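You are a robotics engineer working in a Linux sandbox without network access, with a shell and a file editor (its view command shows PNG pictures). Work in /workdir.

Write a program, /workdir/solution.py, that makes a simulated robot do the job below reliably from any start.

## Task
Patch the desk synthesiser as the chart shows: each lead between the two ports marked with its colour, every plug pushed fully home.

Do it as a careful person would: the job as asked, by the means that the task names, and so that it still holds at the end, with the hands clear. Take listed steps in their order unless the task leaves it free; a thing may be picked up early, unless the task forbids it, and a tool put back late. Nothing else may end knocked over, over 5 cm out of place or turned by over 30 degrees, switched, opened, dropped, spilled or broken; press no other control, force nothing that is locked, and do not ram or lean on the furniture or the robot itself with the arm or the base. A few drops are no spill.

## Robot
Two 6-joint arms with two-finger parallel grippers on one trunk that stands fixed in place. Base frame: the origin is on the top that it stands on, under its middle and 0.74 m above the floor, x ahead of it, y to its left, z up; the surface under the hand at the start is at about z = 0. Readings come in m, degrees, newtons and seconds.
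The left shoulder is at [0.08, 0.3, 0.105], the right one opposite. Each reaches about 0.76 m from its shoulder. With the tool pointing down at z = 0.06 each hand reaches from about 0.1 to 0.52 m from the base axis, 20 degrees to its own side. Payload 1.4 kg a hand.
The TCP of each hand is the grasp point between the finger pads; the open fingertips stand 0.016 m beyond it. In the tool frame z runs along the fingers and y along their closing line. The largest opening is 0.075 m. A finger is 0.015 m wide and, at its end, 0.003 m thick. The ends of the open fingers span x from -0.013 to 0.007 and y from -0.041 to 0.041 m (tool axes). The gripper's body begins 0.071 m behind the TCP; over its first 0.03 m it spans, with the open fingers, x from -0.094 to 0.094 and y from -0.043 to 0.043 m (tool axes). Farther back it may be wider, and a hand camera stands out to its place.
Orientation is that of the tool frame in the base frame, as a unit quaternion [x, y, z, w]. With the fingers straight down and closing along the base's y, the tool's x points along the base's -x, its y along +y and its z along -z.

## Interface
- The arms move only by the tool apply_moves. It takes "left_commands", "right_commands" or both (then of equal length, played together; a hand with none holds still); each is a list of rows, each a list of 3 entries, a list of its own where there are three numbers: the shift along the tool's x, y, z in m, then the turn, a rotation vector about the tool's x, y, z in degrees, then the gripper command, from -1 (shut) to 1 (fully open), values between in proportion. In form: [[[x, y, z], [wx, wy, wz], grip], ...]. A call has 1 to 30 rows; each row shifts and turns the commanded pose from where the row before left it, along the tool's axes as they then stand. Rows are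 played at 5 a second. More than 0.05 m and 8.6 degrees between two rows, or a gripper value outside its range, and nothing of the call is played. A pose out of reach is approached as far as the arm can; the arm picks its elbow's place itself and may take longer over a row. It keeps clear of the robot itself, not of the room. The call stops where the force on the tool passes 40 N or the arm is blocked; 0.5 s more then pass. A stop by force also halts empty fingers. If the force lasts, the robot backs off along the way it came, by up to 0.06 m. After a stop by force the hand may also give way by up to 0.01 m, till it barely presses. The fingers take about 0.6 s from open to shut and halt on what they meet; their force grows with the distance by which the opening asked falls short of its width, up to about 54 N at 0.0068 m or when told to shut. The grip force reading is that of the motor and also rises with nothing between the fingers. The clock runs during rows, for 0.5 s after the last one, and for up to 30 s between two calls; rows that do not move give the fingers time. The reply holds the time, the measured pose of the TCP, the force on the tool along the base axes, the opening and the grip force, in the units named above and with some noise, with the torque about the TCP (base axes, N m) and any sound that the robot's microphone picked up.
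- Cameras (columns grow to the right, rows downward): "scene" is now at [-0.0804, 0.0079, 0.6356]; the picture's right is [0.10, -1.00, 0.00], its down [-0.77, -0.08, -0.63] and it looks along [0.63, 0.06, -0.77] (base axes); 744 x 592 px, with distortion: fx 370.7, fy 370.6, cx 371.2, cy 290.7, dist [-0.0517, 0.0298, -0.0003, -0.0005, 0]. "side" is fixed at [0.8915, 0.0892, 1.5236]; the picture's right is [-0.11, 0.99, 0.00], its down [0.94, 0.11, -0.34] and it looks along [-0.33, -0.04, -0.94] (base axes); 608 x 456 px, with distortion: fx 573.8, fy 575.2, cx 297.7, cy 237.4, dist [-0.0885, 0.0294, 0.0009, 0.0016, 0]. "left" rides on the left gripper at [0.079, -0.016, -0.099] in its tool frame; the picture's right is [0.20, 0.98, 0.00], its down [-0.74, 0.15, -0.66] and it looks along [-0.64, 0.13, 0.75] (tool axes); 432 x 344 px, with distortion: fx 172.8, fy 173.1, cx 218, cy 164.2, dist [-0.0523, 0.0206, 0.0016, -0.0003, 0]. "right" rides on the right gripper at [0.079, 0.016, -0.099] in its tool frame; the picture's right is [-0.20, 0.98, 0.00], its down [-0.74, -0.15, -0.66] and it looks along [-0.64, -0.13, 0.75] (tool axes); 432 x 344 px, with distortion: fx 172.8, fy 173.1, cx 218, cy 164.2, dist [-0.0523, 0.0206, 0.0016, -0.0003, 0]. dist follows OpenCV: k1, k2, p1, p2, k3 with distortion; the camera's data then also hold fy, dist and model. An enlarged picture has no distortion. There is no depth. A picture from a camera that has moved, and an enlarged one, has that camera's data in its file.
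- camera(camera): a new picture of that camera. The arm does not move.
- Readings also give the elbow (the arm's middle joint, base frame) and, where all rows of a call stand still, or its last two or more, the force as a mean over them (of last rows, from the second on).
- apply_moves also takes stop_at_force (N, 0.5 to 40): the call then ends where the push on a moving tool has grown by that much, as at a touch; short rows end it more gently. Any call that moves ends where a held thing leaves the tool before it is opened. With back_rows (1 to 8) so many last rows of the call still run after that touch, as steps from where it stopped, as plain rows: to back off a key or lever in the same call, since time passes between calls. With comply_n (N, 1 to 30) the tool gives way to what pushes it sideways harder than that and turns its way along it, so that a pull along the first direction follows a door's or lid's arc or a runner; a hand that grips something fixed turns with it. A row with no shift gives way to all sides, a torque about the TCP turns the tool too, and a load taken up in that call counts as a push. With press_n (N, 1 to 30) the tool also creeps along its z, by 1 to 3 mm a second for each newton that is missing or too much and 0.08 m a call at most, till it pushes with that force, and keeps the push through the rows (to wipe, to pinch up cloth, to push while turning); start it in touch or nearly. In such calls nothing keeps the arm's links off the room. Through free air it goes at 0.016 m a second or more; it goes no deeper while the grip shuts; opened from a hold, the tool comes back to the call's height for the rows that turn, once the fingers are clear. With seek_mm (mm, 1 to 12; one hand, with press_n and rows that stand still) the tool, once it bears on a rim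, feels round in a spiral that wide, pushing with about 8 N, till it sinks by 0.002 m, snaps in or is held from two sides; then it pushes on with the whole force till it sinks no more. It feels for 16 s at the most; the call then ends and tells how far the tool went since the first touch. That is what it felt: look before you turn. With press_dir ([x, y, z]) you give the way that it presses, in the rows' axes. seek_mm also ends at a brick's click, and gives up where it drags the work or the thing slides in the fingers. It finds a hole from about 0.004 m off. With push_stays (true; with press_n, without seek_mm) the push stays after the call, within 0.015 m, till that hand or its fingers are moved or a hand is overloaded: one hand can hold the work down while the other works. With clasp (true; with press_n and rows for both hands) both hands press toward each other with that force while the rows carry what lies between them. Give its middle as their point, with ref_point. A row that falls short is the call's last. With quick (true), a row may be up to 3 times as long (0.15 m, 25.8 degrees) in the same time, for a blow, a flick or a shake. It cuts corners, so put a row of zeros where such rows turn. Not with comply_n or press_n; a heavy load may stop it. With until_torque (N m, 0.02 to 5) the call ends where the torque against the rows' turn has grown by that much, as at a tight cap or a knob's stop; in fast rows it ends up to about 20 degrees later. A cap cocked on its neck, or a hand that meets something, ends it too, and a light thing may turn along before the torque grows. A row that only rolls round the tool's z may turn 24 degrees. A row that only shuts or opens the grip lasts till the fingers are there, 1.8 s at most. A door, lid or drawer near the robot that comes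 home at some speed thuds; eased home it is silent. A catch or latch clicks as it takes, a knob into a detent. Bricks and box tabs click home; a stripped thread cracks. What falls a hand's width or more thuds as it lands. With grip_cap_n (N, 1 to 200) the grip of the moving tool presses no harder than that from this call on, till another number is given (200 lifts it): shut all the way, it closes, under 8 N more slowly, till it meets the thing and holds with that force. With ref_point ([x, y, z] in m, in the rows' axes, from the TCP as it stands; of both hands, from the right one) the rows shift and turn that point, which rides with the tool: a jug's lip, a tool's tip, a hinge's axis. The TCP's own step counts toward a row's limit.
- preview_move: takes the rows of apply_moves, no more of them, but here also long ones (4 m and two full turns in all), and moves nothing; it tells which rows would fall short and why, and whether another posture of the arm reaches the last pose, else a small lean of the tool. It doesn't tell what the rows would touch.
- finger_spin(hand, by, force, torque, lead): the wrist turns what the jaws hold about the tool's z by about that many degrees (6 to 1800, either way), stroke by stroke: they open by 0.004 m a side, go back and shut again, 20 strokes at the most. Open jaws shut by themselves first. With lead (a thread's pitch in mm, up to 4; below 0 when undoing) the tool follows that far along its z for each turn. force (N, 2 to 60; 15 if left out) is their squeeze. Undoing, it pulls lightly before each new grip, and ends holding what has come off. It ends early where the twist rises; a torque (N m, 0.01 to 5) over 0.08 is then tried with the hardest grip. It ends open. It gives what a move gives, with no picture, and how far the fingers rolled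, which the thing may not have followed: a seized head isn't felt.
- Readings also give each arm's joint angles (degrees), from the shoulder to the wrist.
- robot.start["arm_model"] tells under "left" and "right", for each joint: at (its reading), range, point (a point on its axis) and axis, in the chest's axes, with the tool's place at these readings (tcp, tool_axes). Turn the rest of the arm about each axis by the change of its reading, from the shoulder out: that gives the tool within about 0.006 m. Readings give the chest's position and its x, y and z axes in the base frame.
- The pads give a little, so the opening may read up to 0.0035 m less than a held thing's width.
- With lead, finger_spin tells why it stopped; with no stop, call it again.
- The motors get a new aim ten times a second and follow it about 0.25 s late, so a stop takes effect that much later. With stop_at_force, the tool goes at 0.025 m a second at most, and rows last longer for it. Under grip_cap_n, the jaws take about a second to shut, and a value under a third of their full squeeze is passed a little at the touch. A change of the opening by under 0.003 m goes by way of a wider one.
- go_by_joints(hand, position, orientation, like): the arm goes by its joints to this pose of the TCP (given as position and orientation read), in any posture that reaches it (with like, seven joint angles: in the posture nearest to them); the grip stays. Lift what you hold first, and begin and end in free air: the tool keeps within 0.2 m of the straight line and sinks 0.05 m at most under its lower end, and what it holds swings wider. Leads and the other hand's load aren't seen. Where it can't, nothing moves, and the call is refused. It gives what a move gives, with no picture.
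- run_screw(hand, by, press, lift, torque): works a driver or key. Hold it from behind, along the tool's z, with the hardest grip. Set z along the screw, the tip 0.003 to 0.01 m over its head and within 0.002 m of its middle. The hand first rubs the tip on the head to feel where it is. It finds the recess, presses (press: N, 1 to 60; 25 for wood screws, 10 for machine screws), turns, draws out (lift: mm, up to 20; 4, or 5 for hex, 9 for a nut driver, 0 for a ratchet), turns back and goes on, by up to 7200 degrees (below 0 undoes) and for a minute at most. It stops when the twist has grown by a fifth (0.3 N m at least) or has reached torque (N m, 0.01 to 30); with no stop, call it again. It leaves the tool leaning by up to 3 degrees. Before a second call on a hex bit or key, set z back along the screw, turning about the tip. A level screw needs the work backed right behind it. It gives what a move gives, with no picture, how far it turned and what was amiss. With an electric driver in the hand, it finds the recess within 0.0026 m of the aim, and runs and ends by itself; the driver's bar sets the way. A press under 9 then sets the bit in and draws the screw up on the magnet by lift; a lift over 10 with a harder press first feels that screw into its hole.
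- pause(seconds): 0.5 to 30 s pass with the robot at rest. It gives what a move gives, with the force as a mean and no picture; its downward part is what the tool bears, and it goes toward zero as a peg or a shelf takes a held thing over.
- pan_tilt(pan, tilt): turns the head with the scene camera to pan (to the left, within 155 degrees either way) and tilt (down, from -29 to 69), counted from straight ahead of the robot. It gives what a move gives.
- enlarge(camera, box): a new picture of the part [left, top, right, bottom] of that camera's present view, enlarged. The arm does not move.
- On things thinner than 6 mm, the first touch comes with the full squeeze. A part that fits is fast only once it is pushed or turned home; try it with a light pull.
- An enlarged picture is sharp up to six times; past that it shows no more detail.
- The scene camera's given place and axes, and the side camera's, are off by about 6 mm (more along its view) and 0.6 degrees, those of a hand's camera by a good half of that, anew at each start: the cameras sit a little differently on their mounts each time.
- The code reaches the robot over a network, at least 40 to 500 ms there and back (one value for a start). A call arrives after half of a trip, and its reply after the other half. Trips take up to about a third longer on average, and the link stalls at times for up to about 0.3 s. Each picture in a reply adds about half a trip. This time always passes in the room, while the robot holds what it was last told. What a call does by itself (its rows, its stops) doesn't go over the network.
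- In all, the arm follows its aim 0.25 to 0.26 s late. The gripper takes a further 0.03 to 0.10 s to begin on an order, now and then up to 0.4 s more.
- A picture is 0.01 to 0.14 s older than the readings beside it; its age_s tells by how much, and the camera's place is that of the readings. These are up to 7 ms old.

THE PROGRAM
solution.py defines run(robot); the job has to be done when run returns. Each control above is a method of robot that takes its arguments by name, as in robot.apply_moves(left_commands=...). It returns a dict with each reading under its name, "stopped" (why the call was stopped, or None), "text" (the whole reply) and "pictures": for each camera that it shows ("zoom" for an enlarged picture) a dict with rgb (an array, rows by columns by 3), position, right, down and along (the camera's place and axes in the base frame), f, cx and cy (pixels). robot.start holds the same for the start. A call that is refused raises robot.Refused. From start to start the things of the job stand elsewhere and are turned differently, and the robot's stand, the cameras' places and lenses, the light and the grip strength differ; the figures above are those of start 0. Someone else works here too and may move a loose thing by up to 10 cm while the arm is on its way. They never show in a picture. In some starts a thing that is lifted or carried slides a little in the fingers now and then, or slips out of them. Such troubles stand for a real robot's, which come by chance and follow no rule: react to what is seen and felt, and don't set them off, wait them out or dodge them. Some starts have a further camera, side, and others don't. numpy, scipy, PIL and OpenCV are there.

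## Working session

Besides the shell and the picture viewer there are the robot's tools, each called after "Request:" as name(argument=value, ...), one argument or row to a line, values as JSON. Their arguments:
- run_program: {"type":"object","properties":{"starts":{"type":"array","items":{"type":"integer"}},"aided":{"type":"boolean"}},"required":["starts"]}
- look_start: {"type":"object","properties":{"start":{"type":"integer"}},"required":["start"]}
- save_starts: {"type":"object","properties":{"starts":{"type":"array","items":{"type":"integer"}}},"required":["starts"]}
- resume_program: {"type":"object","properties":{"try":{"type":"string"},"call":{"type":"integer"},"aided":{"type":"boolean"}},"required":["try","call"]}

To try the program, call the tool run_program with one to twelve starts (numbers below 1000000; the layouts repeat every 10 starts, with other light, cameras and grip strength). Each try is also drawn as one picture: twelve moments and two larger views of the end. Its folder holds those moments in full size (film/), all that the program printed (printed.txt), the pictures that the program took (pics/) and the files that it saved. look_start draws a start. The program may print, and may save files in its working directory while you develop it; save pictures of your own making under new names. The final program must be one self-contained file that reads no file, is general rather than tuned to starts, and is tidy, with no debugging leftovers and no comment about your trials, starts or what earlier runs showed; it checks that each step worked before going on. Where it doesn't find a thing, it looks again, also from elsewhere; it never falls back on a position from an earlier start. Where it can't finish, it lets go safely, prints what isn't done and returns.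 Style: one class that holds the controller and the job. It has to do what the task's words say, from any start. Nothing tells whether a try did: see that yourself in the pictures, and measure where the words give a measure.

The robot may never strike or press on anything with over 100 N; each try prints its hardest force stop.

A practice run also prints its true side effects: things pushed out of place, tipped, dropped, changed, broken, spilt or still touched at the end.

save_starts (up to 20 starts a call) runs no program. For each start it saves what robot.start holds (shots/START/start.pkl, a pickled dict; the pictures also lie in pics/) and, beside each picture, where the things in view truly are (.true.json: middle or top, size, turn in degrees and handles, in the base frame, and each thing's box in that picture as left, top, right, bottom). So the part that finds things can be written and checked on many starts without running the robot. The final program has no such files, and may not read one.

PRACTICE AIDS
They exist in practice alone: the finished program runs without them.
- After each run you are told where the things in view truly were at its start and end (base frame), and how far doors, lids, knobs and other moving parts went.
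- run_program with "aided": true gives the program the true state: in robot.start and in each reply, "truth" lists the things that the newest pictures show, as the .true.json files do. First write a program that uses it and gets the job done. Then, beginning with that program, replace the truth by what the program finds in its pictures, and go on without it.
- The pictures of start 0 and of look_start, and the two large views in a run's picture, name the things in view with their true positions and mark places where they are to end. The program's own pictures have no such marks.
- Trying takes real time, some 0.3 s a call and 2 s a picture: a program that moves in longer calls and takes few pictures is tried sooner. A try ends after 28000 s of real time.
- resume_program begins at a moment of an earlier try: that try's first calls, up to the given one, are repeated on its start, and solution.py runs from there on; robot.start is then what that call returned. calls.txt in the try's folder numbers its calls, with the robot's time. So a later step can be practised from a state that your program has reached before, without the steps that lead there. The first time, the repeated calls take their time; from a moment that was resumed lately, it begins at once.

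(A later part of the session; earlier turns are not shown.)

```bash
cd /workdir; ls; cat src/a_head.py src/b_motion.py
```

```text
__pycache__
base.py
c1.py
c2.py
c3.py
c4.py
c5.py
cab.py
cal0.py
cal1.py
dev.py
e1.py
e2.py
e3.py
e4.py
e5.py
e6.py
e7.py
e8.py
e9.py
ed.py
f2.py
f3.py
f4.py
fake.py
film.py
geo0.py
geo1.py
h1.py
h10.py
h11.py
h12.py
h13.py
h2.py
h3.py
h4.py
h5.py
h6.py
h7.py
h8.py
h9.py
lg.py
lg.sh
mk.sh
off.py
p1.py
part.sh
pc.py
pics
plot.py
pv.py
runs
shots
show.py
sn.py
solution.py
src
src_v1
src_v2
src_v3
start0
sy.py
t1.py
t10.py
t2.py
t3.py
t4.py
t5.py
t6.py
t7.py
t8.py
t9.py
tmp
tools.py
vis.py
x1.py
x2.py
x3.py
x4.py
x5.py
x6.py
x7.py
"""Patches the desk synthesiser as its chart shows.

The printed ports of the panel are the reference for all cameras and both arms.
A plug is taken at a slant, so that leaning the hand the other way stands it
upright; it is steered into its port by sight, pushed home and checked.
Lengths are in metres and angles in radians, unless they are marked with DEG.
"""
import contextlib
import itertools
from types import SimpleNamespace

import cv2
import numpy as np
from scipy.interpolate import interp1d
from scipy.ndimage import maximum_filter
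from scipy.optimize import least_squares, linear_sum_assignment
from scipy.spatial.distance import cdist
from scipy.spatial.transform import Rotation

DEG = np.pi / 180
X, Y, Z = np.eye(3)
HANDS = {"left": 1, "right": -1}

# Arm: link lengths, the tool seen from the wrist, joint ranges and stiffness (N m).
SHOULDER_OUT, UPPER_ARM, FOREARM, WRIST = 0.02, 0.2641, 0.2522, 0.0739
TOOL = np.array([0.044, 0, 0.1663])
JOINT_LOW = np.array([-120, -22, 20, -87, -87, -117]) * DEG
JOINT_HIGH = np.array([120, 100, 150, 87, 87, 117]) * DEG
STIFFNESS = np.array([80, 80, 80, 10, 10, 10])

# Synthesiser, in a frame at its middle port: five columns of three ports.
PANEL_Z, MAT_Z = 0.055, 0.009
PORTS = np.array([[0.048 * row, 0.058 * col, 0] for col in range(-2, 3) for row in range(-1, 2)])
KNOBS = PORTS[1::3] + [-0.104, 0, 0]

# Chart, in the plane of its sheet: a dot for each port, then the dots of the legend.
SHEET_AXES = np.array([[0.5, 0, 0.866], [0, 1, 0], [-0.866, 0, 0.5]])
SHEET_DOTS = np.array([[-0.2 + 0.0432 * row, -0.177 + 0.0522 * col, 0]
                       for col in range(5) for row in range(3)]
                      + [[-0.2525 + 0.042 * row, 0.075, 0] for row in range(6)])

# Plug: its point is the shoulder between body and shaft, its axis runs to the tip.
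SHAFT, SHAFT_RADIUS, BODY, BODY_RADIUS, TAIL = 0.03, 0.0031, 0.028, 0.007, 0.038
SPAN = 0.265  # how far apart the tails of a lead may be without straining it
DROP, TRAIL = 0.338, 0.07  # a plug hangs this far below and behind its mate, held level
ALOFT = 0.15  # a tip this high above the panel clears the loops of finished leads
PINCH = np.array([-0.001, 0, 0.0105])  # where the fingers hold the middle of a plug's body
STEADY = 0.016  # this deep in a port, a plug stands by itself
BODY_SIDES, SHAFT_SIDES, SHOULDER, TIP = slice(0, 16), slice(16, 30), slice(34, 38), slice(42, 49)  # of its outline

# Angles between the fingers and a held plug, positive with its tip on the camera's side.
SLANTS = np.array([33, 40, 46, 50, 53, 56, 65, 75, 90, 105, 120, -60, -75, -90, -105, -120]) * DEG
STANDS = (SLANTS > 0) & (SLANTS < 60 * DEG)  # those at which it can be stood in a port
HEADINGS = np.arange(-180, 180, 5) * DEG

# Lead colours: hue and its spread in degrees, and the least saturation.
COLOURS = {"red": (3, 11, 0.42), "orange": (24, 10, 0.55), "yellow": (50, 13, 0.42),
           "green": (122, 35, 0.22), "blue": (219, 20, 0.33), "white": None}


class Setback(Exception):
    """A step did not work; the job looks again and may try it anew."""


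def norm(v):
    return np.linalg.norm(v, axis=-1)


def dot(a, b):
    return (a * b).sum(-1)


def unit(v):
    return v / np.maximum(norm(v), 1e-12)[..., None]


def ramp(x, low, high):
    return np.clip((x - low) / (high - low), 0, 1)


def turn(axis, angle):
    """Rotation matrices about one axis, for any array of angles."""
    cross = np.cross(np.eye(3), axis)
    angle = np.asarray(angle)[..., None, None]
    return np.eye(3) + np.sin(angle) * cross + (1 - np.cos(angle)) * (cross @ cross)


def pose(place, axes=np.eye(3)):
    place = np.asarray(place)
    frame = np.zeros(np.broadcast_shapes(place.shape[:-1], axes.shape[:-2]) + (4, 4))
    frame[..., :3, :3], frame[..., :3, 3], frame[..., 3, 3] = axes, place, 1
    return frame


def twist(motion):
    """The pose made of a shift and a rotation vector."""
    return pose(motion[:3], Rotation.from_rotvec(motion[3:]).as_matrix())


def aimed(heading, lean):
    """Tool axes with the fingers leaning from straight down toward a heading, the camera behind them."""
    return turn(Z, heading) @ turn(Y, np.pi - np.asarray(lean))


def shifted(frame, shift):
    return pose(frame[..., :3, 3] + shift, frame[..., :3, :3])


def out_of(frame, points):
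    return points @ frame[:3, :3].T + frame[:3, 3]


def into(frame, points):
    return (points - frame[:3, 3]) @ frame[:3, :3]


def grid(*ranges):
    return np.stack(np.meshgrid(*ranges, indexing="ij"), -1)


def box_distance(points, low, high):
    beyond = np.maximum(low - points, points - high)
    return norm(np.maximum(beyond, 0)) + np.minimum(beyond.max(-1), 0)


def line_distance(points, start, end):
    along = np.clip((points - start) @ (end - start) / dot(end - start, end - start), 0, 1)
    return norm(points - start - along[..., None] * (end - start))


def project(view, points):
    local = into(view.frame, points)
    return local[..., :2] / np.maximum(local[..., 2:], 1e-3) * view.f + view.centre


def sample(view, image, points):
    """The values of an image of this view at points in the room; zero outside it."""
    pixels = project(view, points).reshape(-1, 2).astype(np.float32)
    padded = np.pad(np.clip(pixels, -9, 9999), ((0, -len(pixels) % 256), (0, 0)))
    values = cv2.remap(image, padded.reshape(-1, 256, 2), None, cv2.INTER_LINEAR)
    return values.reshape(len(padded), -1)[:len(pixels)].reshape(points.shape[:-1] + image.shape[2:])


def in_picture(view, points):
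    pixels = project(view, points)
    return ((pixels > 1) & (pixels < np.array(view.rgb.shape[1::-1]) - 2)).all(-1)


class Patcher:
    """The controller of both arms and the patching job."""

    def __init__(self, robot):
        self.robot = robot
        self.reading = robot.start
        self.random = np.random.default_rng(0)
        self.lenses = dict(robot.start["pictures"])
        self.scene_fix = np.eye(4)
        self.synth = self.mat = None
        self.chart = pose([0.265, 0, 0], SHEET_AXES)  # kept clear of, widely, till it has been seen
        self.marks = []
        self.overview = []
        self.plugs = []
        self.wanted = {}
        self.arms = {}
        for hand, side in HANDS.items():
            base = np.array(robot.start["arm_model"][hand]["point"][0]) * [1, 1, 0]
            arm = SimpleNamespace(hand=hand, side=side, base=base + robot.start["chest position"],
                                  grip=1.0, held=None, errors=np.zeros(18), sightings=[])
            arm.command = self.read_pose(arm)
            arm.mount = np.linalg.inv(arm.command) @ self.camera_pose(self.lenses[hand])
            self.arms[hand] = arm

    # Kinematics

    @staticmethod
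    def chain(arm, joints):
        """The tool's pose, and a point and the axis of each joint."""
        swing, shoulder, elbow, bend, wag, roll = np.moveaxis(joints, -1, 0)
        plane = turn(Z, swing)
        points = [arm.base + 0 * plane[..., 0], arm.base + SHOULDER_OUT * plane[..., 0]]
        for length, pitch in zip((UPPER_ARM, FOREARM, WRIST), np.cumsum([shoulder, elbow, bend], 0)):
            link = plane @ turn(Y, pitch)
            points.append(points[-1] + length * link[..., 2])
        tool = link @ turn(X, -wag) @ turn(Z, roll)
        axes = [plane[..., 2]] + [plane[..., 1]] * 3 + [-link[..., 0], tool[..., 2]]
        return pose(points[-1] + tool @ TOOL, tool), np.stack(points + points[-1:], -2), np.stack(axes, -2)

    @staticmethod
    def solve(arm, tool):
        """The joint angles for tool poses; the elbow comes out straight beyond reach."""
        wrist = tool[..., :3, 3] - tool[..., :3, :3] @ TOOL - arm.base
        swing = np.arctan2(wrist[..., 1], wrist[..., 0])
        axes = turn(Z, -swing) @ tool[..., :3, :3]
        pitch = np.arctan2(axes[..., 0, 2], axes[..., 2, 2]) % (2 * np.pi)
        wag = np.arcsin(np.clip(axes[..., 1, 2], -1, 1))
        roll = np.arctan2(axes[..., 1, 0], axes[..., 1, 1])
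        out = norm(wrist[..., :2]) - SHOULDER_OUT - WRIST * np.sin(pitch)
        up = wrist[..., 2] - WRIST * np.cos(pitch)
        fold = (out ** 2 + up ** 2 - UPPER_ARM ** 2 - FOREARM ** 2) / (2 * UPPER_ARM * FOREARM)
        elbow = np.arccos(np.clip(fold, -1, 1))
        shoulder = np.arctan2(out, up) - np.arctan2(FOREARM * np.sin(elbow), UPPER_ARM + FOREARM * np.cos(elbow))
        return np.stack([swing, shoulder, elbow, pitch - shoulder - elbow, wag, roll], -1)

    def joint_errors(self, arm, joints, errors):
        """How far the joints truly are from their readings: offsets, and sag under the hand."""
        tool, points, axes = self.chain(arm, joints)
        weight = (tool @ [-0.035, 0, -0.1, 1])[..., None, :3]
        lever = dot(np.cross(weight - points, -Z), axes)
        return errors[:6] + lever * np.r_[0, errors[6:9], 0, 0]

    def true_pose(self, arm, joints, errors=None):
        errors = arm.errors if errors is None else errors
        return shifted(self.chain(arm, joints + self.joint_errors(arm, joints, errors))[0], errors[9:12])

    def joints_for(self, arm, tool):
        """The joint readings at which the tool truly has these poses."""
        joints = self.solve(arm, shifted(tool, -arm.errors[9:12]))
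        return joints - self.joint_errors(arm, joints - arm.errors[:6], arm.errors)

    def joints_near(self, arm, tool):
        """Joint readings for a pose as near to this one as reach, joint ranges and the chart allow."""
        leans = turn(unit(np.cross(tool[:3, 3] - arm.base, Z)), np.arange(0, 60, 2) * DEG)
        aims = pose(tool[:3, 3], leans @ tool[:3, :3])
        joints = self.joints_for(arm, aims)
        aim = aims[np.argmax((joints[:, 2] > JOINT_LOW[2] + 6 * DEG) & (joints[:, 3] < JOINT_HIGH[3]))]
        for _ in range(4):
            joints = np.clip(self.joints_for(arm, aim), JOINT_LOW, JOINT_HIGH)
            aim = shifted(aim, (tool - self.true_pose(arm, joints))[:3, 3] * (joints[2] > JOINT_LOW[2]))
        swung = joints + np.arange(25)[:, None] * [arm.side * DEG, 0, 0, 0, 0, 0]
        return swung[np.argmax(self.brush(arm, swung) < 0.004)]

    def read_pose(self, arm):
        axes = Rotation.from_quat(self.reading[arm.hand + "_orientation"]).as_matrix()
        return pose(self.reading[arm.hand + "_position"], axes)

    def joints(self, arm):
        """The joints as read, less the play by which the first one trails its motor."""
        joints = self.solve(arm, self.read_pose(arm))
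        joints[0] -= 0.16 * DEG * np.tanh((self.solve(arm, arm.command)[0] - joints[0]) / (0.1 * DEG))
        return joints

    def tool(self, arm):
        return self.true_pose(arm, self.joints(arm))

    def opening(self, arm):
        return self.reading[arm.hand + "_gripper_width"]

    def other(self, arm):
        return next(each for each in self.arms.values() if each is not arm)

    def holder(self, plug):
        return next((arm for arm in self.arms.values() if arm.held is plug), None)

    # Motion

    def play(self, arm, path, step=0.042, swing=7.8 * DEG, eased=False):
        """Sends the arm along straight pieces between sets of joint angles; eased, nothing is set swinging."""
        def hops(joints):
            poses = np.r_[[arm.command], self.chain(arm, joints)[0]]
            changes = np.linalg.inv(poses[:-1]) @ poses[1:]
            return changes[:, :3, 3], Rotation.from_matrix(changes[:, :3, :3]).as_rotvec()

        corners = np.array([self.solve(arm, arm.command), *path])
        fine = interp1d(np.linspace(0, 1, len(corners)), corners, axis=0)(np.linspace(0, 1, 20 * len(path) + 1))
        shifts, turns = hops(fine[1:])
        need = np.cumsum(np.r_[0, np.maximum(norm(shifts) / step, norm(turns) / swing) + 1e-6])
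        shares = np.linspace(0, 1, int(max(2 * need[-1], 24) if eased else need[-1]) + 2)[1:]
        shares -= eased * np.sin(2 * np.pi * shares) / (2 * np.pi)
        shifts, turns = hops(interp1d(need / need[-1], fine, axis=0)(np.clip(shares, 0, 1)))
        rows = [[shift, vector, arm.grip] for shift, vector in zip(shifts.tolist(), (turns / DEG).tolist())]
        arm.command = self.chain(arm, corners[-1])[0]
        for first in range(0, len(rows), 30):
            self.send(arm, rows[first:first + 30])

    def send(self, arm, rows, **options):
        self.reading = self.robot.apply_moves(**{arm.hand + "_commands": rows}, **options)
        self.overview = []
        stopped = self.reading["stopped"]
        if stopped or "out of reach" in self.reading["text"]:
            arm.command = self.read_pose(arm)
            if not stopped:
                with contextlib.suppress(self.robot.Refused):
                    self.reading = self.robot.go_by_joints(hand=arm.hand, position=self.reading[arm.hand + "_position"],
                                                           orientation=self.reading[arm.hand + "_orientation"])
            raise Setback(f"the {arm.hand} arm fell short: {stopped or 'out of reach'}")
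        for each in self.arms.values():
            if each.held and self.opening(each) < 0.009:
                raise Setback(f"the {each.held.colour} plug has slipped from the {each.hand} hand")

    def set_fingers(self, arm, opening):
        arm.grip = float(2 * opening / 0.075 - 1)
        self.send(arm, [[[0, 0, 0], [0, 0, 0], arm.grip]] * 2)

    def steer(self, arm, now, goal, give=1.0):
        """One step that moves the command by what the tool lacks, never far past where it is."""
        lack = Rotation.from_matrix(goal[:3, :3] @ now[:3, :3].T).as_rotvec()
        axes = Rotation.from_rotvec(lack).as_matrix() @ arm.command[:3, :3]
        wish = self.solve(arm, pose(arm.command[:3, 3] + goal[:3, 3] - now[:3, 3], axes))
        there, lead = self.joints_for(arm, goal), give * np.array([1.2, 1.5, 1.8, 2.5, 2.5, 2]) * DEG
        self.play(arm, [np.clip(wish, there - lead, there + lead)], 0.008, 3 * DEG)

    def settle(self, arm, goal, tolerance, tries=6):
        for _ in range(tries):
            if norm(self.tool(arm)[:3, 3] - goal[:3, 3]) < tolerance:
                break
            self.steer(arm, self.tool(arm), goal)
        return norm(self.tool(arm)[:3, 3] - goal[:3, 3])

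    def glide(self, arm, goal, step=0.012):
        """Moves the tool along a straight line."""
        start = self.tool(arm)
        change = Rotation.from_matrix(start[:3, :3].T @ goal[:3, :3]).as_rotvec()
        shares = np.linspace(0, 1, 6)[1:, None]
        poses = pose(start[:3, 3] + shares * (goal - start)[:3, 3],
                     start[:3, :3] @ Rotation.from_rotvec(shares * change).as_matrix())
        self.play(arm, [self.joints_near(arm, each) for each in poses], step, 6 * DEG)

    def travel(self, arm, goal):
        """Moves to a set of joint angles by a short way that keeps clear of things."""
        start = self.joints(arm)
        shares = (1 - np.cos(np.linspace(0, np.pi, 31))) / 2
        bends = np.sin(np.pi * shares[:, None] * [1, 2, 3]) / [1, 1.5, 3]
        line = start + shares[:, None] * (goal - start)
        ends = self.clearance(arm, line[[0, -1]], self.opening(arm), arm.held)
        room = np.minimum(0.022 if arm.held else 0.035, np.minimum(ends[0] + 0.12 * shares, ends[1] + 0.12 * shares[::-1]) - 0.002)
        best, spread = np.zeros((1, 3, 6)), np.array([5, 7, 9, 12, 12, 12]) * DEG
        for _ in range(8):
            paths = np.clip(line + bends @ best, JOINT_LOW, JOINT_HIGH)
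            tools = self.true_pose(arm, paths)
            lack = np.maximum(room - self.clearance(arm, paths, self.opening(arm), arm.held), 0)
            span = self.span(arm, tools)
            strain = np.maximum(span - max(SPAN, span[0, 0], span[0, -1]), 0)
            trouble = (lack * (1 + lack / 0.01) + 3 * self.brush(arm, paths) + strain).sum(1)
            length = (norm(np.diff(tools[..., :3, 3], axis=1)) + 0.05 * norm(np.diff(paths, axis=1))).sum(1)
            order = np.argsort(10 * trouble + length)
            if len(best) == 1 and trouble[0] < 0.003:
                break
            keep = best[order[:4]]
            best = np.r_[keep, keep[self.random.integers(len(keep), size=36)] + self.random.normal(size=(36, 3, 6)) * spread]
            spread = spread * 0.72
        self.play(arm, paths[order[0], 1:], 0.022 if arm.held else 0.04)

    def reach(self, arm, goal, opening):
        """Brings an empty hand to a set of joint angles, with the other arm out of the way unless it holds a plug."""
        if not self.other(arm).held:
            self.rest(self.other(arm))
        arm.grip = float(2 * opening / 0.075 - 1)
        self.travel(arm, goal)

    def rest(self, arm):
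        """Draws the arm back to its own side, out of the head camera's way."""
        joints = np.array([0, -12, 82, 70, 0, 0]) * DEG
        if abs(self.joints(arm) - joints).max() > 4 * DEG:
            self.travel(arm, joints)

    # Keeping clear

    @staticmethod
    def hand_balls(arm, opening, laden):
        """Balls (x, y, z, radius) that fill the fingers, the gripper, its camera and a held plug."""
        balls = [(0.085, -0.017 * arm.side, -0.106, 0.02), (-0.044, 0, -0.12, 0.034), (-0.044, 0, -0.166, 0.04)]
        balls += [(x, -0.2 * x * arm.side, -0.108, 0.008) for x in (0.01, 0.03, 0.05)]
        balls += [(x, y, -0.08, 0.021) for x in (-0.075, -0.044, -0.013) for y in (-0.026, 0.026)]
        for back in (0.002, 0.009, 0.02, 0.035, 0.055):
            radius = 0.0015 + 0.14 * back
            for x in np.linspace(0.007 - radius, 1.5 * radius - 0.006 - 1.1 * back, 2 + int(back / 0.02)):
                balls += [(x, side * (opening / 2 + radius), 0.016 - back, radius) for side in (-1, 1)]
        if laden:
            balls += [(*arm.grasp.point + t * arm.grasp.axis, 0.005) for t in (0, 0.013, 0.026)]
        return np.array(balls)

    def clearance(self, arm, joints, opening, skip=None, working=False):
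        """The least gap between the hand and other things; working fingers may come nearer to the ground."""
        tools, balls = self.true_pose(arm, joints), self.hand_balls(arm, opening, arm.held and not working)
        points = (balls[:, :3] @ np.swapaxes(tools[..., :3, :3], -1, -2) + tools[..., None, :3, 3]).astype("f4")
        local = into(self.synth, points)
        gaps = np.minimum(points[..., 2], box_distance(into(self.mat, points), [-0.18, -0.405, -1], [0.163, 0.405, -0.046]))
        gaps = np.minimum(gaps, box_distance(local, [-0.128, -0.15, -1], [0.08, 0.15, 0]))
        if working:
            gaps = gaps + 0.008 * ramp(balls[:, 2], -0.07, -0.01)
        else:
            other = self.other(arm)
            links = self.chain(other, self.joints(other))[1]
            gaps = np.minimum(gaps, np.minimum(line_distance(points, *links[2:4]), line_distance(points, *links[3:5])) - 0.06)
            bulk = self.hand_balls(other, self.opening(other), other.held)
            apart = cdist(points.reshape(-1, 3), out_of(self.tool(other), bulk[:, :3])) - bulk[:, 3]
            gaps = np.minimum(gaps, apart.min(1).reshape(gaps.shape) - 0.01)
        mirrored = np.dstack([local[..., 0], abs(local[..., 1]), local[..., 2]]).reshape(local.shape)
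        gaps = np.minimum(gaps, box_distance(mirrored, [-0.132, 0.15, -1], [0.084, 0.162, 0.004]))
        gaps = np.minimum(gaps, box_distance(mirrored, [-0.114, -1, -1], [-0.094, 0.126, 0.017]))
        gaps = np.minimum(gaps, self.chart_distance(points) - (0 if self.wanted else 0.035))
        gaps = np.minimum(gaps, norm(points[..., :2] - arm.base[:2]) - 0.12)
        for plug in self.plugs:
            if plug is not skip and plug.point is not None and not self.holder(plug):
                gaps = np.minimum(gaps, line_distance(points, plug.point + 0.023 * plug.axis,
                                                      plug.point - TAIL * plug.axis) - BODY_RADIUS)
        return (gaps - balls[:, 3]).min(-1)

    def chart_distance(self, points):
        return box_distance(into(self.chart, points), [-0.305, -0.21, -0.004], [0, 0.21, 0])

    def brush(self, arm, joints):
        """How far the upper arm or the forearm would reach into the chart."""
        links = self.chain(arm, joints + arm.errors[:6])[1] + arm.errors[9:12]
        shares = np.linspace(0, 1, 14)[:, None]
        points = np.concatenate([links[..., i:i + 1, :] * (1 - shares) + links[..., i + 1:i + 2, :] * shares
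                                 for i in (1, 2)], -2)
        radii = np.tile(0.035 + 0.04 * (shares[:, 0] - 0.45) ** 2, 2)
        return np.maximum(radii - self.chart_distance(points), 0).max(-1)

    def tangle(self, tools, skip):
        """How deep the hand would reach into the loops of the other leads that stand in the panel."""
        points = np.swapaxes(tools @ np.array([[0, 0, 0.01, 1], [-0.01, 0, -0.04, 1], [0, 0, -0.09, 1], [0.085, 0, -0.106, 1]]).T, -1, -2)
        depth = 0
        for plug in self.plugs[::2]:
            if None not in (plug.port, plug.mate.port) and plug.colour != skip.colour:
                aside = line_distance(points[..., :2], plug.point[:2], plug.mate.point[:2])
                depth = depth + np.maximum(np.minimum(0.06 - aside, 0.24 - points[..., 2]), 0).mean(-1)
        return depth

    def span(self, arm, tools):
        """How far the held plug's tail would be from that of its mate, if that one is held or plugged in."""
        def tails(arm, tools):
            return (tools @ np.append(arm.grasp.point - (TAIL + 0.015) * arm.grasp.axis, 1))[..., :3]

        other = self.other(arm)
        if arm.held and other.held:
            return norm(tails(arm, tools) - tails(other, self.tool(other)))
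        if arm.held and arm.held.mate.port is not None:
            return norm(tails(arm, tools) - arm.held.mate.point - (TAIL + 0.015) * Z)
        return np.zeros(tools.shape[:-2])
```

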